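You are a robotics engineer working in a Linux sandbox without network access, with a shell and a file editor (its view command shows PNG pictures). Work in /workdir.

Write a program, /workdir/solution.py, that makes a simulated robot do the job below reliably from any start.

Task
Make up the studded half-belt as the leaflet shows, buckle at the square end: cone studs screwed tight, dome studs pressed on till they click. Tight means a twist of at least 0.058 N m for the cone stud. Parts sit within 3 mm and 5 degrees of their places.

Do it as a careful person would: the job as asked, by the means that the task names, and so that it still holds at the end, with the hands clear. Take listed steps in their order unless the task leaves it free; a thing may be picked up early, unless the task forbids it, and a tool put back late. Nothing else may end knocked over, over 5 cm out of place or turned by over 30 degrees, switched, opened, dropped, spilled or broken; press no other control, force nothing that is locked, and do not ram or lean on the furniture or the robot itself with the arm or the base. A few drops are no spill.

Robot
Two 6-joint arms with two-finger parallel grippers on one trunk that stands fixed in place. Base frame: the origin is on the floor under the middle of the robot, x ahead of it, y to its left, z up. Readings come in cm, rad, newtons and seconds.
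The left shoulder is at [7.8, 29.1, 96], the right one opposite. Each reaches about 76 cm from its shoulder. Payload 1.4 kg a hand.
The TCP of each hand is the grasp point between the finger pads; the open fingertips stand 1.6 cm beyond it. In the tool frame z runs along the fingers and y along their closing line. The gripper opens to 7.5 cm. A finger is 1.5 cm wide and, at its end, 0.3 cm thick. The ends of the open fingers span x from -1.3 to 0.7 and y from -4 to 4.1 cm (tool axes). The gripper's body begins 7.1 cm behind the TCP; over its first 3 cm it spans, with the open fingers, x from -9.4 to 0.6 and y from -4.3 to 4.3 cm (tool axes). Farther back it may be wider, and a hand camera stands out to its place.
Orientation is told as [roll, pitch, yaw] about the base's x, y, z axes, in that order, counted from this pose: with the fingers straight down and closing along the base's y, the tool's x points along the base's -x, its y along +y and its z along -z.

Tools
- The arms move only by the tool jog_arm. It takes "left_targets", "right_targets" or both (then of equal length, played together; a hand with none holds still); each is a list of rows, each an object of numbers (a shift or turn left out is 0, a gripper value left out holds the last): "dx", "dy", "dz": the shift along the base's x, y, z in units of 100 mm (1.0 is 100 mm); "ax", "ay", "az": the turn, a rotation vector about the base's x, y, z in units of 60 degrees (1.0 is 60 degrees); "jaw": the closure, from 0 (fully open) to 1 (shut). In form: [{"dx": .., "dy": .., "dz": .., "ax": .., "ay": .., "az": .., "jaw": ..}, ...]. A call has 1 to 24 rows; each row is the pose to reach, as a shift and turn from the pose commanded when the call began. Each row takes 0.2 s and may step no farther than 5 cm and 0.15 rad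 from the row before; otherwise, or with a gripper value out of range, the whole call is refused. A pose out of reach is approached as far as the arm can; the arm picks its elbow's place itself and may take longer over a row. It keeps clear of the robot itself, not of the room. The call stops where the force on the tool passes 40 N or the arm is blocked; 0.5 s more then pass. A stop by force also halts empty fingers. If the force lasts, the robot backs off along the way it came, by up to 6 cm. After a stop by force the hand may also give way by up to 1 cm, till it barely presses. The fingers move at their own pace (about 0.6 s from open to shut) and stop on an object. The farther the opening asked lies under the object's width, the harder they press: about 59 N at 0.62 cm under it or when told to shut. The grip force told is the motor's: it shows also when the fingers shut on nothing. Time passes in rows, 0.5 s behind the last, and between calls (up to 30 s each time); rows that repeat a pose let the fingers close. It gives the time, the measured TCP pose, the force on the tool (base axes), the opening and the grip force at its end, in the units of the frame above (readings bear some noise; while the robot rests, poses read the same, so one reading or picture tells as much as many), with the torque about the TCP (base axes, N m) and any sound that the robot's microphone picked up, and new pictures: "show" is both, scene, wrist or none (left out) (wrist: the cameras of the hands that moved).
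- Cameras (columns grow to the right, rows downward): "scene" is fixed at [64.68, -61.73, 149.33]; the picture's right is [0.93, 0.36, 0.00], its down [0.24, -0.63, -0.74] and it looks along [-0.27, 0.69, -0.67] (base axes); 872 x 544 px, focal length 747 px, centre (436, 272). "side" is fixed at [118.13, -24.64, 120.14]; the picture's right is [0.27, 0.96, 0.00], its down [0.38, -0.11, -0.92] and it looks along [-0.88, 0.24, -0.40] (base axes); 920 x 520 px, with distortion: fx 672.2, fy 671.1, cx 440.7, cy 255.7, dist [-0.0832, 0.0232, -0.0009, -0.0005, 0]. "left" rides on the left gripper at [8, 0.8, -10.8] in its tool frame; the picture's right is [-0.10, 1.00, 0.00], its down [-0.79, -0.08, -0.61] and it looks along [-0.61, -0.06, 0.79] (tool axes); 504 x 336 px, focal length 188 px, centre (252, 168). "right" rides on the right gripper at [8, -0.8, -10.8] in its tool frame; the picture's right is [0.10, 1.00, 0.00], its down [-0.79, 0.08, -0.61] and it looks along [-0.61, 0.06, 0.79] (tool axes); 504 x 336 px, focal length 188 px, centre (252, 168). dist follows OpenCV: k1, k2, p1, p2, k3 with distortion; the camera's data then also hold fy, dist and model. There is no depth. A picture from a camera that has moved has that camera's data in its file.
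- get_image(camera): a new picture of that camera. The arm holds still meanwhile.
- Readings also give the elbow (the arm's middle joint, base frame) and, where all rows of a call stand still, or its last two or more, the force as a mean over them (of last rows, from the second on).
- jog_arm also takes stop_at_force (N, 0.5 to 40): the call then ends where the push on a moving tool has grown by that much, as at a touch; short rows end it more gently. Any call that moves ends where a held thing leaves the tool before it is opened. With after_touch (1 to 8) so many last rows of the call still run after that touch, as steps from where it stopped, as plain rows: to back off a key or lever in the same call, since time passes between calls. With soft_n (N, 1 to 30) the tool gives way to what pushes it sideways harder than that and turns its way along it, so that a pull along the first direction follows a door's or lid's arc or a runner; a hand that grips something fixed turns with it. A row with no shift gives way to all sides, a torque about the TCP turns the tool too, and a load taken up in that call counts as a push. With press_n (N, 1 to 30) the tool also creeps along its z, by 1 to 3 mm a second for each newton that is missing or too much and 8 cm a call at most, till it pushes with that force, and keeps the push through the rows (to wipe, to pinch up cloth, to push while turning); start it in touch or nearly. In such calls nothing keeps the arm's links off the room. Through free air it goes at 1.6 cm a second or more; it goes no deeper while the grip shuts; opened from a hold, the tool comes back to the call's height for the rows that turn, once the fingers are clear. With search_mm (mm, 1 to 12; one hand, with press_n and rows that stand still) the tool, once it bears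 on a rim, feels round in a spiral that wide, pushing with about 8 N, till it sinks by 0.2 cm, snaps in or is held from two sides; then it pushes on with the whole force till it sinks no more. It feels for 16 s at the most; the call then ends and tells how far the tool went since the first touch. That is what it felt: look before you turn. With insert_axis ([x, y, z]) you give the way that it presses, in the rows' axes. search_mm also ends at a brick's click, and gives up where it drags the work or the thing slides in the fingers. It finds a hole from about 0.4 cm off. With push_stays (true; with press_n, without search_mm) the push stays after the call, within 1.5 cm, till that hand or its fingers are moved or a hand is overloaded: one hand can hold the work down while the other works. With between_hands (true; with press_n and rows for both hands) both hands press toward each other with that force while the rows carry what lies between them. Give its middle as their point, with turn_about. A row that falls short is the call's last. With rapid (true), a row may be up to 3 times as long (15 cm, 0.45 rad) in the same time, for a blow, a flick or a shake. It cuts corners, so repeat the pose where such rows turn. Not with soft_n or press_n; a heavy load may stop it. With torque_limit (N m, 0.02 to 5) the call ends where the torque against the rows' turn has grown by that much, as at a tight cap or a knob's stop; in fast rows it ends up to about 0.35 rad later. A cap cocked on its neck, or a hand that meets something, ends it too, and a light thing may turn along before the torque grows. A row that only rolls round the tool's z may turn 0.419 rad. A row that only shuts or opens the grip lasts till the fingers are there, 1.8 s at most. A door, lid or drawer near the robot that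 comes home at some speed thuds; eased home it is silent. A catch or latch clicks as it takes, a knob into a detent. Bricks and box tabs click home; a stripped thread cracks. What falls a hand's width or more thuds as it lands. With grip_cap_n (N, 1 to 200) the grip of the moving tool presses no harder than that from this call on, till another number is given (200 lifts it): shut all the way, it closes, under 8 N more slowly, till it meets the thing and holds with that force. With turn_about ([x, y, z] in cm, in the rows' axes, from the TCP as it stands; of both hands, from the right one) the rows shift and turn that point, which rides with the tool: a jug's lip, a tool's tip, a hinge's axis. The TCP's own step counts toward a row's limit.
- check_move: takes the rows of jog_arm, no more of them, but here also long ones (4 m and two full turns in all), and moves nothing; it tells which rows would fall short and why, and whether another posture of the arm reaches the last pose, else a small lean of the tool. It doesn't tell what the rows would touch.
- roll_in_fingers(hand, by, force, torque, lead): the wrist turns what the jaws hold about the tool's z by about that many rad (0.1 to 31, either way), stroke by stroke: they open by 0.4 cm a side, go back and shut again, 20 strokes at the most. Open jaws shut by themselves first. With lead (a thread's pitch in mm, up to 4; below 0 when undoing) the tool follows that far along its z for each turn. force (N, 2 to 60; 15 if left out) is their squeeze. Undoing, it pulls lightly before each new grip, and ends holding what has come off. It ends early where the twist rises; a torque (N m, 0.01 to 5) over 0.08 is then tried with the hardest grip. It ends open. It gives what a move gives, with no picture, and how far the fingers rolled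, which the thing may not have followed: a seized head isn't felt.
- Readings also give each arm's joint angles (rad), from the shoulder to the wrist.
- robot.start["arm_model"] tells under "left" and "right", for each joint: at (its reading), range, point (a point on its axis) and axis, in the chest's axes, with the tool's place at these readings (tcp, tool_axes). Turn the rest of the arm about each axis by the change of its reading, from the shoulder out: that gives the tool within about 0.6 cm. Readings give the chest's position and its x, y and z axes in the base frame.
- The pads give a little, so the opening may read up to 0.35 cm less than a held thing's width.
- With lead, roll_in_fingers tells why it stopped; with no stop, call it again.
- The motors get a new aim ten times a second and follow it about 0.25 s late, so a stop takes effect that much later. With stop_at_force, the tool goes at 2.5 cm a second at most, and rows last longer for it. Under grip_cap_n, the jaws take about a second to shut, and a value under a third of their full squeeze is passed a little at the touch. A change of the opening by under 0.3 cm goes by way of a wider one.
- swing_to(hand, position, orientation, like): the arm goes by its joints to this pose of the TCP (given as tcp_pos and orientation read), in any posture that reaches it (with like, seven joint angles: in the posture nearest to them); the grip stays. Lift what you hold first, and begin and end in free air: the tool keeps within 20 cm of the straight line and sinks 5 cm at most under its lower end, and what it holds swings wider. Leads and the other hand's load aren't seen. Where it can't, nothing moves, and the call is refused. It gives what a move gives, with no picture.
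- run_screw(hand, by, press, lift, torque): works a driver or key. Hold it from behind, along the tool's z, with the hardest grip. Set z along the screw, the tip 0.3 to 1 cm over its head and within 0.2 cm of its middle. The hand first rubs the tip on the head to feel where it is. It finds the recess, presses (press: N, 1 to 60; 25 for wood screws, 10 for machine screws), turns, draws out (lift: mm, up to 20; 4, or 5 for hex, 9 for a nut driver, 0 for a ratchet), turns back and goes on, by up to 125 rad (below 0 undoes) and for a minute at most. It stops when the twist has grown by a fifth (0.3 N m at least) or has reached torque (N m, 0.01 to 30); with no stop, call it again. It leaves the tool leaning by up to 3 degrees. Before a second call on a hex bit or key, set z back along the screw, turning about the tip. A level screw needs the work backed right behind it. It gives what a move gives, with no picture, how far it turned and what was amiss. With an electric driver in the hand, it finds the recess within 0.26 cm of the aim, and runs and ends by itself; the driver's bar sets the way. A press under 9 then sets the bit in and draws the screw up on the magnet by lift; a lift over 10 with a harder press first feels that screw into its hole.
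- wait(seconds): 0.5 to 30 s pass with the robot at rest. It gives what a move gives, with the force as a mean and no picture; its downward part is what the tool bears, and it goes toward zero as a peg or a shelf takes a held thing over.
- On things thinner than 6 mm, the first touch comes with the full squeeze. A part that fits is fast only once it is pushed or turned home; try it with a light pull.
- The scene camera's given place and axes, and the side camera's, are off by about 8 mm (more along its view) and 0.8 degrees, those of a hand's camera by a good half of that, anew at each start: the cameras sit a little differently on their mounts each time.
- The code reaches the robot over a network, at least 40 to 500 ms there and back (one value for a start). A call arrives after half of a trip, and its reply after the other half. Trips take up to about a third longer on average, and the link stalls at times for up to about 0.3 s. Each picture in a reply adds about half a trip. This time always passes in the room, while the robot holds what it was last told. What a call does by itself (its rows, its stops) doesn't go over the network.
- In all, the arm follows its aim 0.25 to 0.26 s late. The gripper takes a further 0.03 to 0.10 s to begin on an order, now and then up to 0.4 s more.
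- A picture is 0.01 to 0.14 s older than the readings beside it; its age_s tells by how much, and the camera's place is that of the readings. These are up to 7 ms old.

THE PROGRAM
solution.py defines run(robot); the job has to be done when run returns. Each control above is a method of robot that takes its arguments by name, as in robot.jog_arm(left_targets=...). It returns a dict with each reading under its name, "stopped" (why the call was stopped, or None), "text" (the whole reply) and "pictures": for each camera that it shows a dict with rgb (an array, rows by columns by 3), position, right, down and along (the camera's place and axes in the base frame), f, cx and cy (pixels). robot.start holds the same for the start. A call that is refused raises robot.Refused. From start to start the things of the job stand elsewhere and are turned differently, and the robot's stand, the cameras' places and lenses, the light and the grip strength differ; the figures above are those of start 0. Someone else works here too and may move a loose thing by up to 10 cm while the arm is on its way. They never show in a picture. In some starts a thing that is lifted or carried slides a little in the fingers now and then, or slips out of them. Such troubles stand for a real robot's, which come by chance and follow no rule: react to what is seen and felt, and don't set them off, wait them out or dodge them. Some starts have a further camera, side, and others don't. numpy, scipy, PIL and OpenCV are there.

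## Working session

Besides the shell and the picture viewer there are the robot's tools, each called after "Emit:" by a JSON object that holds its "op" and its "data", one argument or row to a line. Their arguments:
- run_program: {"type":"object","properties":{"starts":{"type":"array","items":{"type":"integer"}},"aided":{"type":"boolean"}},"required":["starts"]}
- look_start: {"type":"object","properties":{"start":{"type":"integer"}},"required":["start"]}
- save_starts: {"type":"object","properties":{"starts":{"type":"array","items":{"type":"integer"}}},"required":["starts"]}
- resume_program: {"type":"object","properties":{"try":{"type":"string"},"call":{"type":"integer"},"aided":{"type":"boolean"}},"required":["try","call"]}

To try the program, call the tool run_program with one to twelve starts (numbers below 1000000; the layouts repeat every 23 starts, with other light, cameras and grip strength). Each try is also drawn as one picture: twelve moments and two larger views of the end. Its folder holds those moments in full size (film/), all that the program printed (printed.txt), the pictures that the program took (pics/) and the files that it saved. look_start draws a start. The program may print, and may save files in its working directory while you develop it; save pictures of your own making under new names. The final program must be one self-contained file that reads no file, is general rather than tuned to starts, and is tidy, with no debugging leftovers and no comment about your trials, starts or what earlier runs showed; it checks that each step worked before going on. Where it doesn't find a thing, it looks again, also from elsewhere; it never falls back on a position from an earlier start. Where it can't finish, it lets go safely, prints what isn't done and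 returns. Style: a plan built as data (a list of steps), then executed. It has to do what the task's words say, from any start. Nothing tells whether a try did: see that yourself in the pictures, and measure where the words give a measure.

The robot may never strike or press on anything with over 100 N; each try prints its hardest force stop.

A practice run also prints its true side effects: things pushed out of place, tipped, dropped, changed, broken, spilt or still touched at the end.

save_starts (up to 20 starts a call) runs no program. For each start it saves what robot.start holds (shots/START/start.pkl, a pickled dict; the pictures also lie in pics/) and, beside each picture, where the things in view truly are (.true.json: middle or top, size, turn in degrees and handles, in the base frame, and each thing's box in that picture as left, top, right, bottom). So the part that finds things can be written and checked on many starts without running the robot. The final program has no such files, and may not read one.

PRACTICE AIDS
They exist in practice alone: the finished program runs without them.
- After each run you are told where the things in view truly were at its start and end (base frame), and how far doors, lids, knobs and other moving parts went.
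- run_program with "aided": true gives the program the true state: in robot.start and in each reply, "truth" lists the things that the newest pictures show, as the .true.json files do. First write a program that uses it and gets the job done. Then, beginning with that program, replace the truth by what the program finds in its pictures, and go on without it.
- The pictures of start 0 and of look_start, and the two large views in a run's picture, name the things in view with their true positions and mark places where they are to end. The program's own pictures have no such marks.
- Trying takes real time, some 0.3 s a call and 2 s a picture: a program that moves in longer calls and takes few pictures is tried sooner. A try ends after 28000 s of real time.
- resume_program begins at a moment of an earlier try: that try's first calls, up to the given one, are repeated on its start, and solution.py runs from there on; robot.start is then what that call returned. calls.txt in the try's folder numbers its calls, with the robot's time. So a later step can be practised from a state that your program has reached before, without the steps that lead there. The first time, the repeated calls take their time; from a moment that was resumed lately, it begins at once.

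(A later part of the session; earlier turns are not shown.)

```bash
cd /workdir/src && cat arm.py cell.py
```

```text
from survey import *

# ---------------------------------------------------------------- an arm

FULL_OPENING, FINGERTIP = 7.5, 1.65
LINK_MASSES = np.array([1.5, 1.0, 0.47, 0.4, 0.6])
# Spreads of what is learned about an arm: joint offsets, sag per N m, play, the root's pose and a local remainder
ERROR_SPREADS = np.repeat([0.04, 0.04, 0.003, 0.02, 0.002, 0.003, 2.5, 0.03, 0.1, 0.005], 3)


class Trouble(Exception):
    """A step did not work."""


def hand_things(pose, opening, mount):
    fingers = [Thing(kind, pose @ Pose([0, side * opening / 2, 0])) for kind, side in (("first finger", -1), ("second finger", 1))]
    return [Thing("hand", pose), Thing("camera", pose @ mount)] + fingers


class Arm:
    """One arm. Its poses are true poses in the work frame; its readings' errors are learned from pictures."""

    def __init__(self, robot, name):
        self.robot, self.name, self.side = robot, name, 1 if name == "left" else -1
        self.base, self.held, self.play, self.last_seen = Pose(), None, np.zeros(6), np.zeros(6)
        self.errors, self.errors_cov, self.clicked = np.zeros(30), np.diag(ERROR_SPREADS ** 2), False
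        self.mount = self.read_pose(robot.start).inverse() @ camera_pose(robot.start["pictures"][name])
        self.tool, self.camera, *self.fingers = hand_things(Pose(), FULL_OPENING, self.mount)
        self.tool.riders = [self.camera] + self.fingers
        self.take(robot.start)
        self.command = self.joints

    def read_pose(self, reply):
        return Pose(reply[self.name + "_tcp_pos"], Rotation.from_euler("xyz", reply[self.name + "_orientation"]).as_matrix() @ DOWN)

    def take(self, reply):
        self.reply, self.opening = reply, reply[self.name + "_grip_width"]
        self.joints = inverse_kinematics(self.side, self.read_pose(reply))[0]
        self.tool.move_to(self.model(self.joints)[0])
        for finger, side in zip(self.fingers, (-1, 1)):
            finger.move_to(self.tool @ Pose([0, side * self.opening / 2, 0]))

    def error_terms(self, q):
        """How each joint's error depends on the learned values, the true base, and the local remainder's weight."""
        pose, points, axes = forward_kinematics(self.side, q)
        centres = np.vstack([(points[1:4] + points[2:5]) / 2, points[5] + np.outer([3.5, 8.0], pose.R[:, 2])])
        moments = np.cross(centres - points[:, None], -0.0981 * UP) * LINK_MASSES[:, None]
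        load = np.triu(np.einsum("jlk,jk->jl", moments, axes), -1).sum(1)
        base = self.base.turned(self.errors[21:24], self.base.at(arm_root(self.side))).shifted(self.errors[18:21])
        return np.hstack([np.eye(6), np.diag(load), np.diag(self.play)]), base, np.exp(-norm(q - self.last_seen))

    def model(self, q):
        """The true tool pose at some joint readings, and its derivative by the learned values."""
        terms, base, nearness = self.error_terms(q)
        pose, points, axes = forward_kinematics(self.side, q + terms @ self.errors[:18])
        pose, points, axes = base @ pose, base.at(points), axes @ base.R.T
        by_joints = np.hstack([np.cross(axes, pose.p - points), axes]).T
        by_base = np.eye(6)
        by_base[:3, 3:] = np.cross(np.eye(3), pose.p - points[0]).T
        pose = pose.turned(nearness * self.errors[27:], pose.p).shifted(nearness * self.errors[24:27])
        return pose, np.hstack([by_joints @ terms, by_base, nearness * np.eye(6)])

    def solve(self, pose):
        """The joint readings that bring the tool to a true pose, and how many cm inside its reach that is."""
        q = inverse_kinematics(self.side, self.base.inverse() @ pose)[0]
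        for _ in range(2):
            terms, base, nearness = self.error_terms(q)
            aim = pose.turned(-nearness * self.errors[27:], pose.p).shifted(-nearness * self.errors[24:27])
            q, slack = inverse_kinematics(self.side, base.inverse() @ aim)
            q = q - terms @ self.errors[:18]
        room = np.minimum(q - JOINT_RANGE[:, 0], JOINT_RANGE[:, 1] - q).min()
        return q, min(slack, 6.4 * max(q[2] - FOREARM_BEND, 0) ** 2, 10 * room)

    def doubt(self):
        """Moves the local remainder to the present posture; gives the covariance of the tool's pose there."""
        fade = np.r_[np.ones(24), np.full(6, self.error_terms(self.joints)[2])]
        self.errors, self.last_seen = self.errors * fade, self.joints
        self.errors_cov = self.errors_cov * np.outer(fade, fade) + np.diag((1 - fade ** 2) * ERROR_SPREADS ** 2)
        J = self.model(self.joints)[1]
        return J @ self.errors_cov @ J.T + spread(0.12, 0.4)

    def learn(self, cov):
        """Takes in that the tool has been seen at its present pose, with this covariance."""
        before = self.errors
        for _ in range(3):
            pose, J = self.model(self.joints)
            off = np.r_[self.tool.p - pose.p, rotvec(self.tool.R @ pose.R.T)] + J @ (self.errors - before)
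            gain = self.errors_cov @ J.T @ np.linalg.inv(J @ self.errors_cov @ J.T + 3 * cov + spread(0.04, 0.12))
            self.errors = before + gain @ off
        self.errors_cov = self.errors_cov - gain @ J @ self.errors_cov

    def jog(self, path, opening=None, **options):
        """Commands the joints along a path; tells whether a torque limit stopped it."""
        steps, pace = [self.command], 2.3 if options.get("rapid") else 1
        for q in path:
            a, b = (forward_kinematics(self.side, end)[0] for end in (steps[-1], q))
            rows = max(norm(b.p - a.p) / 3.5, norm(rotvec(b.R @ a.R.T)) / 0.12, np.abs(q - steps[-1]).max() / 0.14)
            steps += list(np.linspace(steps[-1], q, int(rows / pace) + 2)[1:])
        show = options.pop("show", "none")
        for first in range(0, len(steps) - 1, 24):
            part = np.array(steps[first:first + 25])
            start, *poses = (forward_kinematics(self.side, q)[0] for q in part)
            rows = [dict(zip(("dx", "dy", "dz", "ax", "ay", "az"),
                             np.r_[(pose.p - start.p) / 10, rotvec(pose.R @ start.R.T) / (60 * DEG)].tolist())) for pose in poses]
            if opening is not None:
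                rows[0]["jaw"] = float(np.clip(1 - opening / FULL_OPENING, 0, 1))
            reply = self.robot.jog_arm(**{self.name + "_targets": rows}, **options,
                                       show=show if first + 25 >= len(steps) else "none")
            joints = inverse_kinematics(self.side, self.read_pose(reply))[0]
            way = [] if reply["stopped"] else part[1:-1] + joints - part[-1]
            for change in np.diff([self.joints, *way, joints], axis=0):
                self.play = np.clip(self.play + change / 0.004, -1, 1)
            self.command = joints if reply["stopped"] else part[-1]
            self.clicked |= bool(re.search("heard:.*(snap|click)", reply["text"]))
            self.take(reply)
            if self.held and self.opening < self.held_width - 0.25 and (self.opening < 0.15 or reply["stopped"]):
                raise Trouble(f"the {self.release().kind} slipped out of the fingers")
            if reply["stopped"] and "torque" not in reply["stopped"]:
                raise Trouble(reply["stopped"])
            if reply["stopped"]:
                return True
        return False

    def hold(self, thing):
        self.held, self.held_width = thing, self.opening
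        self.tool.riders.append(thing)

    def release(self):
        thing, self.held = self.held, None
        self.tool.riders.remove(thing)
        return thing

    def placing(self, pose):
        """The tool pose that gives the held part a pose."""
        return pose @ self.held.inverse() @ self.tool

    def lowest(self, pose, parts=()):
        """How high the lowest point of some parts, or of the whole hand and its load, would be at a tool pose."""
        return min((pose @ self.tool.inverse()).at(thing.corners)[:, 2].min() for thing in parts or self.tool.family())

    def along(self, poses, opening=None, **options):
        """Moves through poses that are meant relative to where the tool now is."""
        lag = self.command - self.solve(self.tool)[0]
        return self.jog([self.solve(pose)[0] + lag for pose in poses], opening, **options)

    def slide(self, shift, step=1.0, opening=None, **options):
        count = int(norm(shift) / step) + 1
        return self.along([self.tool.shifted(shift * (i + 1) / count) for i in range(count)], opening, **options)

    def set_jaws(self, opening, force=200, **options):
        return self.jog([self.command], opening, grip_cap_n=force, **options)

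    def sweep(self, poses, lag, opening, **options):
        """Sets the jaws and moves through poses. lag keeps the command's lead at the end for the next such move."""
        now = self.command - self.solve(self.tool)[0]
        shares = np.sqrt(np.linspace(0, 1, len(poses) + 1)[1:])
        path = [self.solve(pose)[0] + now + share * (lag - now) for pose, share in zip(poses, shares)]
        stopped = self.jog([self.command] + path, opening, **options)
        if not stopped:
            lag[:] = self.command - self.joints
        return stopped

    def nudge(self, goal, shift=0.0):
        """One short move: most of the way to a pose, and a shift on top of that."""
        turn = rot(0.7 * rotvec(goal.R @ self.tool.R.T))
        self.along([Pose(self.tool.p + 0.7 * (goal.p - self.tool.p) + shift, turn @ self.tool.R)])

    def settle(self, goal, marks=(FINGERTIP * UP,), within=(0.04, 0.04, 0.12)):
        """Steers by the readings till some points of the tool are where a pose has them."""
        for attempt in range(10):
            off = goal.at(marks) - self.tool.at(marks)
            if norm(off / within).max() < 1 + 0.12 * attempt:
                break
            self.nudge(goal, 0.2 * off.mean(0))

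    def lower(self, goal, step=0.25, press=0.45):
        """Steers straight down to a pose in short steps; gives up where the command is press cm ahead of the tool."""
        ahead = 0.0
        while (height := self.tool.p[2] - goal.p[2]) > 0.05 and ahead < press:
            down = min(step, height)
            self.nudge(goal.shifted(height * UP), -down * UP)
            ahead += self.tool.p[2] - goal.p[2] - height + down
        return ahead

    def ease_off(self):
        """Rises till the hand hardly presses any more."""
        for _ in range(4):
            if (push := self.reply[self.name + "_wrist_force"][2]) > 2.5:
                self.slide(push / 20 * UP)

    def travel(self, goal, opening=None, clear=4.8, **options):
        """Goes to a pose, keeping the hand and its load so high above the bench on the way."""
        ends = [self.solve(pose)[0] for pose in (self.tool, goal)]
        poses = [self.model(q)[0] for q in np.linspace(*ends, int(np.abs(ends[1] - ends[0]).max() / 0.12) + 2)]
        path = [self.solve(pose.shifted(max(0, clear - self.lowest(pose)) * UP))[0] for pose in poses]
        self.command = (self.command + self.joints) / 2
        return self.jog(path[:1] + path + path[-1:] + ends[1:], opening, **options)

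    def park(self, **options):
        """Draws the arm back to its own side, out of the other's way and the scene camera's."""
        start = forward_kinematics(self.side, self.command)[0]
        home = Pose([26, 40 * self.side, 99], tool_axes(0.45 * self.side))
        if norm(start.p - home.p) > 3:
            lifted = start.shifted(np.clip(home.p[2] - 12 - start.p[2], 0, 6) * UP)
            self.jog([inverse_kinematics(self.side, pose)[0] for pose in (lifted, home)], **options)

    @property
    def root(self):
        return self.base.at(arm_root(self.side))

    def heading(self, point):
        return bearing(point - self.root)
from arm import *

# ---------------------------------------------------------------- the bench and what is on it


class Bench:
    """Keeps track of the arms and of all things by the cameras."""

    def __init__(self, robot):
        self.robot, self.arms = robot, [Arm(robot, "left"), Arm(robot, "right")]
        self.mat, self.strap = Thing("mat"), Thing("backing strap")
        self.things, self.scene = [self.mat, self.strap], None
        self.strap.cov = flat(0.3, 1, self.strap)

    def in_sight(self):
        return self.things + [thing for arm in self.arms for thing in [arm.tool] + arm.fingers]

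    def standing(self):
        return [thing for thing in self.things if all(thing is not arm.held for arm in self.arms)]

    def picture(self, camera):
        return self.robot.get_image(camera=camera)["pictures"][camera]

    def bare(self, points):
        """Whether the scene camera shows nothing but the bench's top at some points."""
        seen = sample(self.scene.colour, self.scene.project(points))[:, :2] - USUAL_GREY[:2]
        return np.mean(norm(seen - BENCH[:2]) < 0.25) > 0.9

    def loose(self, kind):
        return [thing for thing in self.things if thing.kind == kind and thing not in self.strap.riders]

    def make_way(self, working=None):
        for arm in self.arms:
            if arm is not working:
                arm.park()

    def survey(self, astray=()):
        """Looks over the bench with the scene camera; forgets what is no longer where it was and finds what is missing."""
        self.make_way()
        picture = self.picture("scene")
        pose = self.scene or find_mat(picture)
        if pose is None:
            raise Trouble("the mat is not to be seen")
        if self.scene is None:
            base = pose @ camera_pose(picture).inverse()
            for arm in self.arms:
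                arm.base = Pose(base.inverse().p, rot(-base.yaw * UP)).inverse()
                arm.take(arm.reply)
        self.scene = view = View(picture, pose, self.things)
        for thing in [self.strap] + [thing for thing in self.things[2:] if thing not in self.strap.riders]:
            if not any(track(view, thing, flat(*reach, thing)) for reach in ((0.05, 0.3), (0.7, 4), (2.5, 12))):
                self.forget(thing)
        find_kit(view, astray)
        self.things = view.things

    def forget(self, thing):
        if thing is not self.strap:
            self.things.remove(thing)
            self.strap.riders = [rider for rider in self.strap.riders if rider is not thing]

    def calibrate(self, arm):
        """Learns where the arm's camera sits and how far off its readings are, from a few looks at the mat."""
        shots = []
        for height, swing, pitch, roll, opening in ((20, 0, 5, 0, 7.5), (15, 35, -5, 10, 4.5), (15, -35, 10, -10, 2.5)):
            heading = arm.heading(self.mat.p)
            spot = self.mat.p - rot(heading * UP) @ [10, 0, -height]
            arm.travel(Pose(spot, tool_axes(heading + swing * DEG, pitch * DEG, roll * DEG)), opening, 13, show="wrist")
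            shots.append((arm.reply, arm.play))
        hands = [hand_things(Pose(), reply[arm.name + "_grip_width"], arm.mount) for reply, _ in shots]
        views = [View(reply["pictures"][arm.name], arm.mount, hand[2:]) for (reply, _), hand in zip(shots, hands)]
        fingers, arm.mount.riders = [finger for view in views for finger in view.things], views
        mount = Unknown(arm.mount, spread((0.3, 0.3, 0.5), 0.45, arm.mount.R))
        align(views, fingers, mount)
        refine(views, fingers, [mount])
        arm.mount.riders = []
        arm.camera.move_to(arm.tool @ arm.mount)
        for reply, arm.play in shots:
            arm.take(reply)
            self.look(arm)

    def measure_load(self, arm, view):
        """Measures how the held part sits. How far off a small part is shows badly, so that is kept unless it has slid."""
        thing, before = arm.held, arm.held.shifted()
        for wide in (1, 4):
            if track(view, thing, spread(np.array([0.2, 0.04, 0.2]) * wide, np.array([1.5, 2, 1.5]) * wide, arm.tool.R), 0.55):
                break
        sight = (thing.p - view.p) / norm(thing.p - view.p)
        if thing.kind in ROUND and norm(np.cross(thing.p - before.p, sight)) < 0.1:
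            thing.move_to(thing.shifted((before.p - thing.p) @ sight * sight))

    def look(self, arm):
        """Measures the hand, its load and the things around in a picture of the hand's camera."""
        picture = arm.reply.get("pictures", {}).get(arm.name) or self.picture(arm.name)
        view, standing = View(picture, arm.camera, self.in_sight()), self.standing()
        view.hidden[int(view.centre[1] + 0.27 * view.f):] = 1
        arm.camera.riders = [view]
        hand = Unknown(arm.tool, 2 * arm.doubt())
        loose = [Unknown(thing, thing.cov) for thing in standing if thing.cov.any()]
        unsure = [u for u in loose if np.trace(u.cov[:3, :3]) > 0.25 ** 2]
        sure = [thing for thing in standing if all(thing not in u.pose.family() for u in unsure)]
        if arm.held:
            self.measure_load(arm, view)
        align([view], sure, hand)
        if unsure:
            refine([view], sure, [hand])
        for unknown in unsure:
            align([view], unknown.pose.family(), unknown)
        refine([view], standing, [hand] + loose)
        arm.camera.riders = []
        located = matching(standing) > 0.35
        for unknown in loose:
            if located and matching(unknown.pose.family()) > 0.4:
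                unknown.pose.cov = unknown.cov + flat(0.02, 0.1, unknown.pose)
            else:
                unknown.step(-unknown.x)
        if not located:
            arm.take(arm.reply)
            raise Trouble("the hand's camera does not show what it should")
        arm.learn(hand.cov)
        return view

    def expect(self, arm, thing, shift=0.0, turn=0.0):
        """Looks for a thing that may have slid by about so many cm and turned by so many degrees."""
        mover = self.strap if thing in self.strap.riders else thing
        mover.cov = mover.cov + flat(shift, turn, mover)
        view = self.look(arm)
        if matching(thing.family()) < 0.42:
            raise Trouble(f"the {thing.kind} is not where it should be")
        return view

    def choose(self, kind, near):
        """The nearest loose part of a kind. If none is known, the hands' cameras search the bench."""
        for arm, x, y in itertools.product(self.arms, (-16, 16), (-12, 10)):
            spot = Pose([x, y, 16], tool_axes(arm.heading([x, y, 0]), 10 * DEG))
            spot = spot.shifted(spot.R[:, 0] * [1, 1, 0] * max(4, norm((spot.p - arm.root)[:2]) - 48))
            if not self.loose(kind) and arm.solve(spot)[1] > 1:
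                self.make_way(arm)
                arm.travel(spot, FULL_OPENING, show="wrist")
                view = self.look(arm)
                known = len(view.things)
                find_kit(view, [kind])
                self.things += view.things[known:]
        if not self.loose(kind):
            raise Trouble(f"no {kind} is to be found")
        return min(self.loose(kind), key=lambda thing: norm(thing.p - near))

    def fix(self, thing, seat):
        """Notes that a part now rides on the backing strap."""
        thing.move_to(self.strap @ seat)
        thing.cov = np.zeros((6, 6))
        self.strap.riders.append(thing)

    def seated(self, kind, seat):
        return next((thing for thing in self.strap.riders if thing.kind == kind and norm(thing.p - self.strap.at(seat.p)) < 1), None)

    def check_seat(self, arm, thing, seat, within=0.28):
        """Makes sure that a part lies where it belongs on the backing strap."""
        thing.move_to(self.strap @ seat)
        view = self.expect(arm, self.strap, 0.2, 1)
        found = track(view, thing, spread((0.04, 0.04, 0.25), 0 if thing.kind in ROUND else (2, 2, 0.5)))
        say('    seat', thing.kind, thing.match, thing.p - self.strap.at(seat.p), thing.tilt / DEG, 'strap', self.strap.p, self.strap.yaw / DEG)
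        if not found or norm(thing.p - self.strap.at(seat.p)) > within or thing.tilt > 4 * DEG:
            self.forget(thing)
            raise Trouble(f"the {thing.kind} does not sit in its place")
        thing.move_to(self.strap @ seat)
```

```bash
cd /workdir/src && cat grasp.py skills.py
```

```text
from cell import *

# ---------------------------------------------------------------- choosing a hand and a grip

# Of each part: its width, the height of its sides, how far down them the fingertips may reach, and where along it
PINCH = {"buckle tab": (3.62, 0.6, (0.8, 0.53), (-1.2,)), "ring tab": (3.62, 0.6, (0.8, 0.53), (-0.7,)),
         "filler strip": (3.68, 0.6, (0.8, 0.53), (0.0, -0.8, -4.1)), "face strap": (4.0, 0.35, (0.65, 0.3), (0.0, -1.5)),
         "rosette washer": (2.55, 0.29, (0.55, 0.25), (0.0,)), "cone stud": (1.37, 0.75, (0.6,), (0.0,)),
         "dome stud": (1.53, 0.63, (0.48,), (0.0,))}
PAD_OUTLINE = trace([(0.7, 0, -1.3), (0.66, 0, FINGERTIP), (-0.49, 0, FINGERTIP), (-2.8, 0, -1.3)], 0.02)[0]
Carry = namedtuple("Carry", "cost arm grip start end")


class Grip(Pose):
    """The tool's pose in the frame of a part that lies between its fingertips, depth cm from their leading corner."""

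    def __init__(self, point, width, depth, pitch, roll=0, yaw=0, cost=0.0):
        pad = PAD_OUTLINE @ tool_axes(0, pitch * DEG).T
        tip = pad[pad[:, 2] < pad[:, 2].min() + depth]
        pinch = np.array([(tip[:, 0].min() + tip[:, 0].max()) / 2, 0, tip[:, 2].max()]) @ tool_axes(0, pitch * DEG)
        axes = tool_axes(yaw * DEG, pitch * DEG, roll * DEG)
        super().__init__(point - axes @ pinch, axes)
        self.point, self.width, self.opening = np.array(point, float), width, width + 1.2
        self.cost = cost + ((pitch - 10) / 25) ** 2 + max(0, pitch - 46) / 2


class Scoop(Grip):
    """The farthest reaching way to take the filler: the hand lies on its side, one finger under the part's edge."""

    def __init__(self, pitch, roll, yaw, along):
        self.inward = rot(yaw * DEG * UP)[:, 1] * np.sign(roll)
        self.span, self.slope = np.ptp(SHAPES["filler strip"].solids[0].corners @ self.inward), (90 - abs(roll)) * DEG
        middle = 1.1 * (np.sin(self.slope) * self.inward + np.cos(self.slope) * UP)
        point = middle - self.span / 2 * self.inward + along * np.cross(UP, self.inward)
        super().__init__(point, 0.6, 1.2, pitch, roll, yaw, 20 * self.slope ** 2 + 0.2 * self.span)
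        self.opening = 2.2

    def raised(self, angle):
        """The part's pose when its near edge is raised by an angle."""
        return Pose().turned(angle * np.cross(UP, self.inward), self.span / 2 * self.inward)


@functools.cache
def grips(kind, scoops=False):
    """The ways to hold a part, the best first."""
    width, height, depths, places = PINCH[kind]
    slants = [(0, depth, 8 * (depths[0] - depth)) for depth in depths]
    if kind not in ROUND:
        slants += [(roll, max(depths[0], 0.33 + width / 2 * abs(roll) * DEG), 1 + (roll / 8) ** 2)
                   for roll in (-18, -14, -11, -6, 6, 11, 14, 18)]
    ways = itertools.product(slants, range(-30, 51, 4), (0, 180) if kind in WIRES else (0,), places)
    found = [Grip([along, 0, height], width, depth, pitch, roll, yaw, cost + abs(along - places[0]))
             for (roll, depth, cost), pitch, yaw, along in ways]
    if scoops and kind == "filler strip":
        found += [Scoop(*way) for way in itertools.product(range(-20, 41, 10), (-60, -54, 54, 60), (0, 90), (-0.4, 0, 0.4))]
    return sorted(found, key=lambda grip: grip.cost)


def strain(arm, pose):
    """What it costs an arm to work at a pose; endless where it cannot."""
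    q, spare = arm.solve(pose)
    return np.inf if spare < 0.4 else 2 * max(0, 2.5 - spare) ** 2 + 0.2 * q[5] ** 2 + 0.2 * (q[4] - np.pi / 2) ** 2


class Site:
    """A place where a part is taken or left."""

    def __init__(self, bench, thing, pose):
        count = 24 if thing.kind in ROUND else 1 if thing.kind in WIRES else 2
        self.poses = [pose @ Pose(R=rot(2 * np.pi * i / count * UP)) for i in range(count)]
        self.near = [other for other in bench.things if other is not thing and other.distance(pose.p) < 20]
        self.skin, self.known = np.vstack([other.at(other.shape.skin()) for other in self.near + [bench.mat]]), {}

    def gap(self, parts):
        corners = np.vstack([part.corners for part in parts])
        skin = self.skin[((self.skin > corners.min(0) - 1.2) & (self.skin < corners.max(0) + 1.2)).all(1)]
        return min([part.distance(skin).min() for part in parts if len(skin)] + [corners[:, 2].min()]
                   + [thing.distance(corners).min() for thing in self.near])

    def crowding(self, arm, pose, grip):
        """What it costs that the hand comes close to the bench or to things."""
        hand, camera, *fingers = hand_things(pose, grip.width, arm.mount) + hand_things(pose, grip.opening, arm.mount)[2:]
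        if (body := self.gap([hand, camera])) < 0.3 or self.gap(fingers) < 0.01:
            return np.inf
        beside = self.gap([Thing(finger.kind, finger.shifted(0.4 * UP)) for finger in fingers])
        return 8 * max(0, 1 - body / 1.2) ** 2 + 8 * max(0, 1 - beside / 0.45) ** 2

    def stance(self, arm, grip):
        """The cost and the one among the part's alike poses at which an arm best holds it here with a grip."""
        if (arm, grip) not in self.known:
            lift = (REST_TOP - self.poses[0].p[2]) * UP * isinstance(grip, Scoop)
            tools, best = [pose.shifted(lift) @ grip for pose in self.poses], (np.inf, None)
            for cost, i in sorted((strain(arm, tool), i) for i, tool in enumerate(tools)):
                if cost < best[0] and (cost := cost + self.crowding(arm, tools[i], grip)) < best[0]:
                    best = (cost, self.poses[i])
            self.known[arm, grip] = best
        return self.known[arm, grip]


def plan_carry(bench, source, target, ways, limit=np.inf):
    """The easiest way to take a part from one site to another, if there is one that costs under a limit."""
    best = None
    for grip, arm in itertools.product(ways, bench.arms):
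        if grip.cost < limit and (cost := grip.cost + source.stance(arm, grip)[0]) < limit:
            if (cost := cost + target.stance(arm, grip)[0]) < limit:
                limit, best = cost, Carry(cost, arm, grip, source.stance(arm, grip)[1], target.stance(arm, grip)[1])
    return best


def free_spots(bench, thing, near, yaws):
    """Poses at which a part would lie on the bare bench with room around it, the nearest to a point first."""
    low, high = (pick(thing.local(thing.corners), 0) for pick in (np.min, np.max))
    outline = np.stack(np.meshgrid(*(np.linspace(low[i] - 1.0, high[i] + 1.0, int(high[i] - low[i]) + 4) for i in (0, 1)), [0.2]), -1).reshape(-1, 3)
    grid = np.array(list(itertools.product(range(-30, 31, 2), range(-26, 21, 2), [0])))
    grid = grid[bench.arms[0].base.local(grid)[:, 0] > 30]
    for point, yaw in itertools.product(grid[np.argsort(norm(grid - near))], yaws):
        spot = Pose(point, rot(yaw * UP))
        if bench.bare(spot.at(outline)) and all(other.distance(spot.at(outline)).min() > 0.2
                                                for other in bench.things if other is not thing):
            yield spot


def plan_relay(bench, thing, source, target, limit):
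    """A way to take a part to a free spot from which it is easily taken on, if both cost under a limit."""
    best, between = None, np.mean([arm.root for arm in bench.arms], 0) * 0.2
    for spot in itertools.islice(free_spots(bench, thing, between, np.arange(8) * np.pi / 4), 0, 60, 3):
        site = Site(bench, thing, spot)
        first = plan_carry(bench, source, site, grips(thing.kind, True), limit)
        onward = first and plan_carry(bench, target, site, grips(thing.kind), limit - first.cost)
        if onward:
            limit, best = first.cost + onward.cost, first
    return best


def plan_strokes(bench, arm, thing, centre):
    """Tool poses, clockwise about an upright stud, for the longest easy stroke."""
    site, best = Site(bench, thing, Pose(centre)), (0, None, None)
    yaws = arm.heading(centre) + np.arange(100, -101, -10) * DEG
    for pitch in range(14, 51, 6):
        grip = Grip([0, 0, 0.7], PINCH[thing.kind][0], 0.55, pitch)
        tools = [Pose(centre, rot(yaw * UP)) @ grip for yaw in yaws]
        easy = [strain(arm, tool) < 4 and site.crowding(arm, tool, grip) < 2 for tool in tools]
        for fine, run in itertools.groupby(zip(easy, yaws), lambda pair: pair[0]):
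            run = [yaw for _, yaw in run]
            if fine and len(run) - 1.5 * grip.cost > best[0]:
                best = (len(run) - 1.5 * grip.cost, grip, run)
    return best[1:]
from grasp import *

# ---------------------------------------------------------------- handling the parts

OUTER_HOLES = {"buckle tab": 2.1, "ring tab": 2.1, "filler strip": 3.4, "face strap": 11.2}
CARRY_GRIP, FULL_GRIP = 25, 200  # N
SEATED_TWIST, TIGHT_TWIST = 0.05, 0.11  # N m; the second is well over the 0.058 asked for
THREAD_PITCH = 0.08


def holes(kind):
    return np.outer([-1, 1], [OUTER_HOLES.get(kind, 0), 0, 0])


def misfit(thing, goal):
    """How far each outer hole of a part is from where a goal pose has it."""
    return thing.at(holes(thing.kind)) - goal.at(holes(thing.kind))


def close_in(bench, arm, thing, grip, shift=0.0):
    """Brings the open fingers to a grip on a thing, by sight."""
    bench.make_way(arm)
    arm.travel((thing @ grip).shifted(shift + 2.5 * UP), grip.opening, show="wrist")
    bench.expect(arm, thing, 0.3, 2)
    for _ in range(3):
        goal = (thing @ grip).shifted(shift)
        arm.settle(goal.shifted((arm.tool.p - goal.p) * UP), within=0.35)
        arm.lower(goal.shifted(0.25 * UP), 1.4, 0.8)
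        arm.settle(goal, within=(0.12, 0.12, 0.06))
        bench.expect(arm, thing, 0.1, 1)
        off = arm.tool.at(FINGERTIP * UP) - (thing @ grip).at(FINGERTIP * UP) - shift
        if norm(off / [0.25, 0.25, 0.12]) < 1:
            return
    if norm(off) > 0.35:
        raise Trouble(f"the fingers did not get to the {thing.kind}")


def take_up(bench, thing, carry):
    arm, grip, scoop = carry.arm, carry.grip, isinstance(carry.grip, Scoop)
    thing.move_to(carry.start)
    close_in(bench, arm, thing, grip, -1.5 * thing.R @ grip.inward if scoop else 0.0)
    if scoop:
        arm.slide((thing @ grip).p - arm.tool.p, 0.4)
        arm.settle(thing @ grip, within=0.12)
        arm.along(edge_arc(arm, thing, grip, 0, grip.slope - 0.8 / grip.span))
        thing.move_to(thing @ grip.raised(grip.slope))
    arm.set_jaws(0, CARRY_GRIP)
    if abs(arm.opening - grip.width + 0.1) > 0.35:
        arm.set_jaws(grip.opening)
        raise Trouble(f"the fingers did not close on the {thing.kind}")
    middle = thing.at([grip.point[0], 0, PINCH[thing.kind][1] / 2])
    thing.move_to(thing.shifted(-arm.tool.local(middle)[1] * arm.tool.R[:, 1]))
    arm.hold(thing)
    arm.slide(1.2 * UP, 0.5)


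def edge_arc(arm, lying, scoop, first, last):
    """Tool poses that follow a part's near edge while it tilts about its far edge from one angle to another."""
    edge = [(lying @ scoop.raised(angle)).at(-scoop.span / 2 * scoop.inward) for angle in np.linspace(first, last, 7)]
    return [arm.tool.shifted(point - edge[0]) for point in edge[1:]]


def set_down(bench, carry):
    """Lays the held part on a free spot of the bench."""
    arm, grip, scoop = carry.arm, carry.grip, isinstance(carry.grip, Scoop)
    landing = carry.end @ grip.raised(grip.slope) if scoop else carry.end
    arm.travel(arm.placing(landing).shifted(2.5 * UP), show="wrist")
    bench.look(arm)
    goal = arm.placing(landing)
    arm.lower(goal.shifted((0.03 - arm.lowest(goal)) * UP), 0.5, 0.7)
    thing = arm.release()
    thing.move_to(carry.end)
    thing.cov = flat(0.4, 3, thing)
    arm.set_jaws(grip.opening)
    if scoop:
        arm.along(edge_arc(arm, thing, grip, grip.slope - 0.8 / grip.span, np.arcsin(REST_TOP / grip.span)))
        arm.slide(-2 * thing.R @ grip.inward, 0.4)
    arm.slide(3 * UP, show="wrist")
    bench.expect(arm, thing)


def line_up(bench, arm, place):
    """Steers the held part to a pose in the backing strap's frame."""
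    thing = arm.held
    for attempt in range(6):
        arm.settle(arm.placing(bench.strap @ place), arm.tool.local(thing.at(holes(thing.kind))))
        bench.expect(arm, bench.strap)
        if norm(misfit(thing, bench.strap @ place) / [0.07, 0.07, 0.25]).max() < 1 + 0.2 * attempt:
            return
    raise Trouble(f"the {thing.kind} could not be lined up")


def thread_on(bench, arm, seat):
    """Lowers the held part over its posts as far as the fingers let it go."""
    thing = arm.held
    top = max(top for x, top in zip(POSTS, POST_TOPS) if abs(x - seat.p[0]) < OUTER_HOLES.get(thing.kind, 0) + 1)
    above = seat.shifted((top + 0.3 - seat.p[2]) * UP)
    arm.travel(arm.placing(bench.strap @ above).shifted(0.8 * UP), show="wrist")
    bench.expect(arm, bench.strap, 0.1, 0.5)
    for offset in (0, 0.12, -0.12, 0.25, -0.25):
        aside = offset * rot(bearing(bench.strap.local(arm.camera.p) - seat.p) * UP)[:, 0]
        line_up(bench, arm, above.shifted(aside))
        goal = arm.placing(bench.strap @ seat.shifted(aside))
        arm.clicked = False
        ahead = arm.lower(goal.shifted(max(0, seat.p[2] + 0.1 - arm.lowest(goal, arm.fingers)) * UP))
        bench.expect(arm, bench.strap, 0.1, 0.5)
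        sunk = top - thing.at(holes(thing.kind))[:, 2].max()
        say('    sunk', sunk, 'ahead', ahead, *misfit(thing, bench.strap @ seat), st(arm))
        if arm.clicked or sunk > (0.14 if "stud" in thing.kind else 0.22):
            return
        arm.slide((0.6 + ahead) * UP, 0.3)
    raise Trouble(f"the {thing.kind} would not go over its posts")


def press_home(arm):
    """Presses the held dome stud down till it clicks."""
    for _ in range(9):
        if arm.clicked:
            arm.slide(-0.2 * UP)
            return
        arm.slide(-0.2 * UP)
    arm.slide(3 * UP, 0.5)
    raise Trouble("the dome stud did not click")


def start_thread(arm):
    """Gives the held cone stud a first turn, so that it stays on its post."""
    poses = [arm.tool.turned(-angle * DEG * UP, arm.held.p) for angle in range(6, 61, 6)]
    arm.along(list(itertools.takewhile(lambda pose: arm.solve(pose)[1] > 0.8, poses)))


def put_on(bench, kind, seat):
    """Fetches a part and puts it on its posts; gives the part."""
    thing = bench.choose(kind, bench.strap.at(seat.p))
    for _ in range(3):
        source, target = Site(bench, thing, thing), Site(bench, thing, (bench.strap @ seat).shifted(1.15 * UP))
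        carry = plan_carry(bench, source, target, grips(kind))
        limit = carry.cost - 2 if carry else 40
        relay = limit > 4 and plan_relay(bench, thing, source, target, limit)
        if not relay:
            break
        take_up(bench, thing, relay)
        set_down(bench, relay)
    if relay or not carry:
        raise Trouble(f"no hand can take the {kind} to its place")
    arm, seat = carry.arm, bench.strap.inverse() @ carry.end.shifted(-1.15 * UP)
    take_up(bench, thing, carry)
    thread_on(bench, arm, seat)
    if kind == "dome stud":
        press_home(arm)
    if kind == "cone stud":
        start_thread(arm)
        seat = seat.shifted(0.5 * UP)
    arm.ease_off()
    bench.fix(arm.release(), seat)
    arm.set_jaws(carry.grip.opening)
    arm.slide(2.5 * UP, show="wrist")
    bench.check_seat(arm, thing, seat)
    return thing


def screw_tight(bench, thing, seat):
    """Turns a cone stud down stroke by stroke, pressing on it so that the belt cannot turn along."""
    plans = [(*plan_strokes(bench, arm, thing, bench.strap.at(seat.p) + 0.2 * UP), arm) for arm in bench.arms]
    _, grip, yaws, arm = max(plans, key=lambda plan: plan[0] + 2 * (norm(plan[3].tool.p - thing.p) < 8))
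    if grip is None:
        raise Trouble("no hand can turn the cone stud")
    yaw = yaws[len(yaws) // 2]
    thing.move_to(Pose(thing.p, rot(yaw * UP)))
    close_in(bench, arm, thing, grip)
    lags, turned, seated = np.tile(arm.command - arm.joints, (2, 1)), 0.0, False

    def poses(angles, lift=0.0):
        height = max(thing.p[2] - THREAD_PITCH * turned / (2 * np.pi), seat.p[2] + 0.15) + lift
        return [Pose([*thing.p[:2], height], rot(angle * UP)) @ grip for angle in angles]

    for stroke in itertools.count(1):
        if turned > 9 * 2 * np.pi or stroke > 90:
            raise Trouble("the cone stud does not get tight")
        middle, half = np.mean(yaws), min(np.ptp(yaws) / 2, 27 * DEG if seated else np.inf)
        way = np.linspace(middle + half, middle - half, int(2 * half / ((3 if seated else 15) * DEG)) + 2)
        back = np.linspace(yaw, way[0], int(abs(yaw - way[0]) / (15 * DEG)) + 2)
        arm.sweep(poses(back[1:], 0.2) + poses(back[-1:]), lags[0], grip.opening, rapid=True)
        if seated or stroke % 6 == 0:
            bench.expect(arm, bench.strap, 0.2, 1)
            arm.settle(poses(way[:1])[0], within=0.1)
        stopped = arm.sweep(poses(way, -0.5) + poses(way[-1:]), lags[1], 0, grip_cap_n=FULL_GRIP if seated else CARRY_GRIP,
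                            rapid=not seated, torque_limit=TIGHT_TWIST if seated else SEATED_TWIST)
        yaw = middle + (Pose(R=rot(-middle * UP)) @ arm.tool @ grip.inverse()).yaw
        turned += way[0] - yaw
        say('    stroke', stroke, seated, stopped, (way[0] - yaw) / DEG, turned / 2 / np.pi, arm.tool.p - poses([yaw])[0].p, st(arm))
        if stopped and seated:
            break
        seated = stopped or turned > 6.6 * 2 * np.pi and not seated
    arm.set_jaws(grip.opening)
    arm.slide(3 * UP, show="wrist")
    bench.check_seat(arm, thing, seat, 0.2)
```

```bash
cd /workdir/src && cat job.py harness.py xlib.py xw.py build.py; cat ../last.sh
```

```text
from skills import *

# ---------------------------------------------------------------- the job

Step = namedtuple("Step", "part x z yaw screwed", defaults=(0.0, False))
ATTEMPTS = 5


def leaflet():
    """The steps in their order. x runs along the backing strap from its square end to its round end."""
    return [Step("buckle tab", -9.1, BACKING_TOP),
            Step("filler strip", 0.0, BACKING_TOP),
            Step("ring tab", 9.1, BACKING_TOP, np.pi),
            Step("face strap", 0.0, FILLER_TOP),
            *(Step("rosette washer", x, FACE_TOP) for x in (-11.2, 11.2)),
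            *(Step("cone stud", x, WASHER_TOP if abs(x) > 10 else FACE_TOP, screwed=True) for x in (11.2, 7.0, -7.0, -11.2)),
            *(Step("dome stud", x, FACE_TOP) for x in (3.4, 0.0, -3.4))]


def carry_out(bench, step):
    seat = Pose([step.x, 0, step.z], rot(step.yaw * UP))
    thing = bench.seated(step.part, seat) or put_on(bench, step.part, seat)
    if step.screwed:
        screw_tight(bench, thing, seat)


def prepare(bench):
    bench.survey()
    for arm in bench.arms[::-1]:
        bench.make_way(arm)
        bench.calibrate(arm)


def empty_hands(bench):
    """Lays down whatever is still held on a free spot of the bench."""
    for arm in bench.arms:
        if thing := arm.held:
            spot = next(free_spots(bench, thing, thing.p + 0.2 * (arm.root - thing.p), thing.yaw + np.array([0, 0.4, -0.4])), thing)
            goal = arm.tool.turned((spot.yaw - thing.yaw) * UP, thing.p).shifted(spot.p - thing.p)
            goal = goal.shifted(-arm.lowest(goal) * UP)
            arm.travel(goal.shifted(3.5 * UP))
            arm.lower(goal, 0.5, 0.7)
            arm.release().move_to(spot)
        arm.set_jaws(min(arm.opening + 1.2, FULL_OPENING))


def persist(bench, action, kinds=()):
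    """Tries an action till it works; in between, frees the hands and looks where everything is."""
    for attempt in range(ATTEMPTS):
        try:
            if attempt:
                empty_hands(bench)
                bench.survey(kinds)
            return action()
        except (Trouble, bench.robot.Refused) as trouble:
            print("Trouble:", trouble)
    raise Trouble("giving up")


def run(robot):
    bench, plan = Bench(robot), leaflet()
    try:
        persist(bench, lambda: prepare(bench))
        while plan:
            persist(bench, lambda: carry_out(bench, plan[0]), [plan[0].part])
            plan.pop(0)
    except Trouble:
        with contextlib.suppress(Trouble, robot.Refused):
            empty_hands(bench)
    bench.make_way()
    print("Not done: " + ", ".join(step.part for step in plan) if plan else "The half-belt is made up.")

# ================= dev harness
import pickle, os, sys, time, traceback
np.set_printoptions(precision=2, suppress=True, linewidth=220)
_out = None
def say(*a):
    global _out
    if _out is None: _out = open('out.txt', 'w')
    print(*[round(float(x), 2) if isinstance(x, (float, np.floating)) else x for x in a], file=_out, flush=True)
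def extra(r):
    return ' | '.join(l for l in r['text'].split('\n') if not l.startswith(('left_', 'right_', 'chest', 't:', 'left joints', 'right joints', 'pictures')))
class Spy:
    def __init__(s, robot, n=0):
        s._r, s.start, s.Refused, s.n, s.log, s.truth = robot, robot.start, robot.Refused, n, [], robot.start.get('truth')
    def __getattr__(s, name):
        def f(**kw):
            s.n += 1
            r = getattr(s._r, name)(**kw)
            if r.get('truth') and r.get('pictures'): s.truth = r['truth']
            s.log.append((s.n, name, kw, {k: v for k, v in r.items() if k != 'pictures'}))
            e = extra(r)
            if e and name != 'get_image': say('   #%d' % s.n, e[:110])
            return r
        return f
def draw(view, sc=2):
    im = cv2.resize(np.ascontiguousarray(view.rgb[..., ::-1].astype(np.uint8)), None, fx=sc, fy=sc, interpolation=cv2.INTER_CUBIC)
    e = Edges(view, view.things).search(1.5)
    for uv, w, m in zip(e.uv, e.weight, e.miss()):
        cv2.circle(im, tuple(int(round(k)) for k in (uv + .5) * sc - .5), 0, (255, 0, 0) if w < 0.3 else (0, 255, 0) if abs(m) < 0.5 else (0, 0, 255), -1)
    return im[:460] if view.size[0] < 600 else im
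OFF = {'buckle tab': -1.8, 'ring tab': -1.25, 'backing strap': -0.5}
def true_frame(spy):
    if not hasattr(Spy, 'W'):
        L = pickle.load(open('/workdir/tmp/layouts.pkl', 'rb'))
        f = [t for t in spy.truth if t['name'] == 'filler strip'][0]['centre']
        i = min(L, key=lambda i: min(norm(p[:2] - f[:2]) for k, p, R in L[i]['things'] if k == 'filler strip'))
        k, p, R = L[i]['things'][0]
        Spy.W = Pose(p, rot(round(bearing(R[:, 0]) / (45 * DEG)) * 45 * DEG * UP)).inverse()
    return Spy.W
def truth(b, t):
    if not b.robot.truth: return ''
    W = true_frame(b.robot); own = Thing(t.kind).corners
    c = t.at([OFF.get(t.kind, 0), 0, (own[:, 2].max() + own[:, 2].min()) / 2])
    m = [x for x in b.robot.truth if x['name'] == t.kind]
    if not m: return ''
    x = min(m, key=lambda x: norm(W.at(x['centre']) - c))
    return f"[true-est {W.at(x['centre']) - c} foot {x['foot_top_z'][0] - 74:.1f} tilt {x.get('tilt')} yaw {x.get('yaw')}]"
_look = Bench.look
LOOKS = []
def look(b, arm, *a, **k):
    before = arm.tool.shifted(); g0 = arm.held and arm.tool.inverse() @ arm.held; t = time.time()
    view = _look(b, arm, *a, **k)
    s = ''; LOOKS.append((b.robot.n, arm.name, arm.joints, arm.play, before.p, before.R, arm.tool.p, arm.tool.R, arm.errors, arm.base.p, arm.base.R))
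    if arm.held:
        g = arm.tool.inverse() @ arm.held
        s = f'held {g.p - g0.p} {rotvec(g.R @ g0.R.T) / DEG} m={arm.held.match or 0:.2f} {truth(b, arm.held)}'
    low = [f'{t.kind}:{t.match:.1f}' for t in b.things if t.shown > 15 and t.match < 0.3]
    say(f'  look#{b.robot.n}', arm.name[0], arm.tool.p - before.p, round(norm(rotvec(arm.tool.R @ before.R.T)) / DEG, 1), s, *low)
    os.makedirs('v', exist_ok=True); cv2.imwrite(f'v/{b.robot.n:03d}{arm.name[0]}.jpg', draw(view), [1, 95, cv2.IMWRITE_JPEG_SAMPLING_FACTOR, cv2.IMWRITE_JPEG_SAMPLING_FACTOR_444])
    return view
Bench.look = look
class _P(pickle.Pickler):
    def persistent_id(s, o):
        if isinstance(o, Spy): return ('robot',)
        if isinstance(o, Shape): return ('shape', [k for k, v in SHAPES.items() if v is o][0])
        if isinstance(o, type) and globals().get(o.__name__) is o and o.__module__ == Pose.__module__: return ('class', o.__name__)
def checkpoint(b, tag=''):
    os.makedirs('ck', exist_ok=True)
    with open(f'ck/{b.robot.n}.pkl', 'wb') as f: _P(f).dump((b, getattr(Spy, 'W', None)))
def restore(path, spy):
    class U(pickle.Unpickler):
        def persistent_load(s, k): return spy if k[0] == 'robot' else SHAPES[k[1]] if k[0] == 'shape' else globals()[k[1]]
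    b, W = U(open(path, 'rb')).load()
    if W is not None: Spy.W = W
    return b
def st(arm):
    r = arm.reply; n = arm.name
    return f"#{arm.robot.n} F{np.array(r[n+'_wrist_force'])} T{np.array(r[n+'_torque'])} w{r[n+'_grip_width']} g{r[n+'_grasp_force']}"
def rawtruth(b, t):
    W = true_frame(b.robot)
    m = [x for x in b.robot.truth if x['name'] == t.kind]
    return min(m, key=lambda x: norm(W.at(x['centre']) - t.p))

T0 = time.time()
def print(*a): say('!!', *a); sys.stdout.write(' '.join(map(str, a)) + '\n')
_take_up = take_up
def take_up(b, thing, c):
    y, r, p = Rotation.from_matrix(c.grip.R @ DOWN).as_euler('ZXY') / DEG
    say(f'  take {type(c.grip).__name__} {c.arm.name} cost {c.cost:.1f} pitch {-p:.0f} roll {r:.0f} at {c.grip.point} from {thing.p} to {c.end.p} spare {c.arm.solve(c.start @ c.grip)[1]:.1f} {c.arm.solve(c.end @ c.grip)[1]:.1f}')
    _take_up(b, thing, c); say('   got', st(c.arm))
_carry_out = carry_out
def carry_out(b, step):
    say(f'== {step.part} {step.x} #{b.robot.n} t={b.robot.log[-1][3].get("t") if b.robot.log else 0} real={time.time() - T0:.0f}'); checkpoint(b)
    _carry_out(b, step)
_run = run
_Bench = Bench
def whole(robot, ck=None, steps=None):
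    global leaflet, prepare
    spy = Spy(robot, ck[1] if ck else 0)
    if spy.truth and not ck: true_frame(spy)
    if steps is not None:
        plan = [leaflet()[i] for i in steps]; leaflet = lambda: plan
    if ck:
        b = restore(f'/workdir/runs/{ck[0]}/ck/{ck[1]}.pkl', spy)
        Bench.__init__ = lambda s, r: vars(s).update(vars(b)); prepare = lambda b: None
    try: _run(spy)
    except Exception: say(traceback.format_exc())
    say(f'end real={time.time() - T0:.0f}')
    pickle.dump((spy.log, LOOKS), open('log.pkl', 'wb'))
def run(robot):
    whole(robot, globals().get('CK'), globals().get('STEPS'))
import sys,re
mods=['geom','shapes','vis','survey','arm','cell','grasp','skills','job']
import os
mods=[m for m in mods if os.path.exists(f'/workdir/src/{m}.py')]
src=[re.sub(r'^from (%s) import \*\n\n?'%'|'.join(mods),'',open(f'/workdir/src/{m}.py').read(),flags=re.M) for m in mods]
s='\n\n'.join(src)
if len(sys.argv)>1:
    s+=open('/workdir/src/harness.py').read()+open('/workdir/src/xlib.py').read()+'\n'+'\n'.join(sys.argv[2:])+'\n'+open('/workdir/src/'+sys.argv[1]).read()
open('/workdir/solution.py','w').write(s); compile(s,'solution.py','exec'); print(len(s.split('\n')),'lines')
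cd /workdir; date; d=$(ls -d runs/* | tail -1); echo $d; cat $d/out.txt | cut -c1-${1:-170}
```

```bash
cd /workdir/src && sed -i 's/    return best\[1:\]/    return best/' grasp.py && python build.py xw.py
```

```text
1599 lines
```

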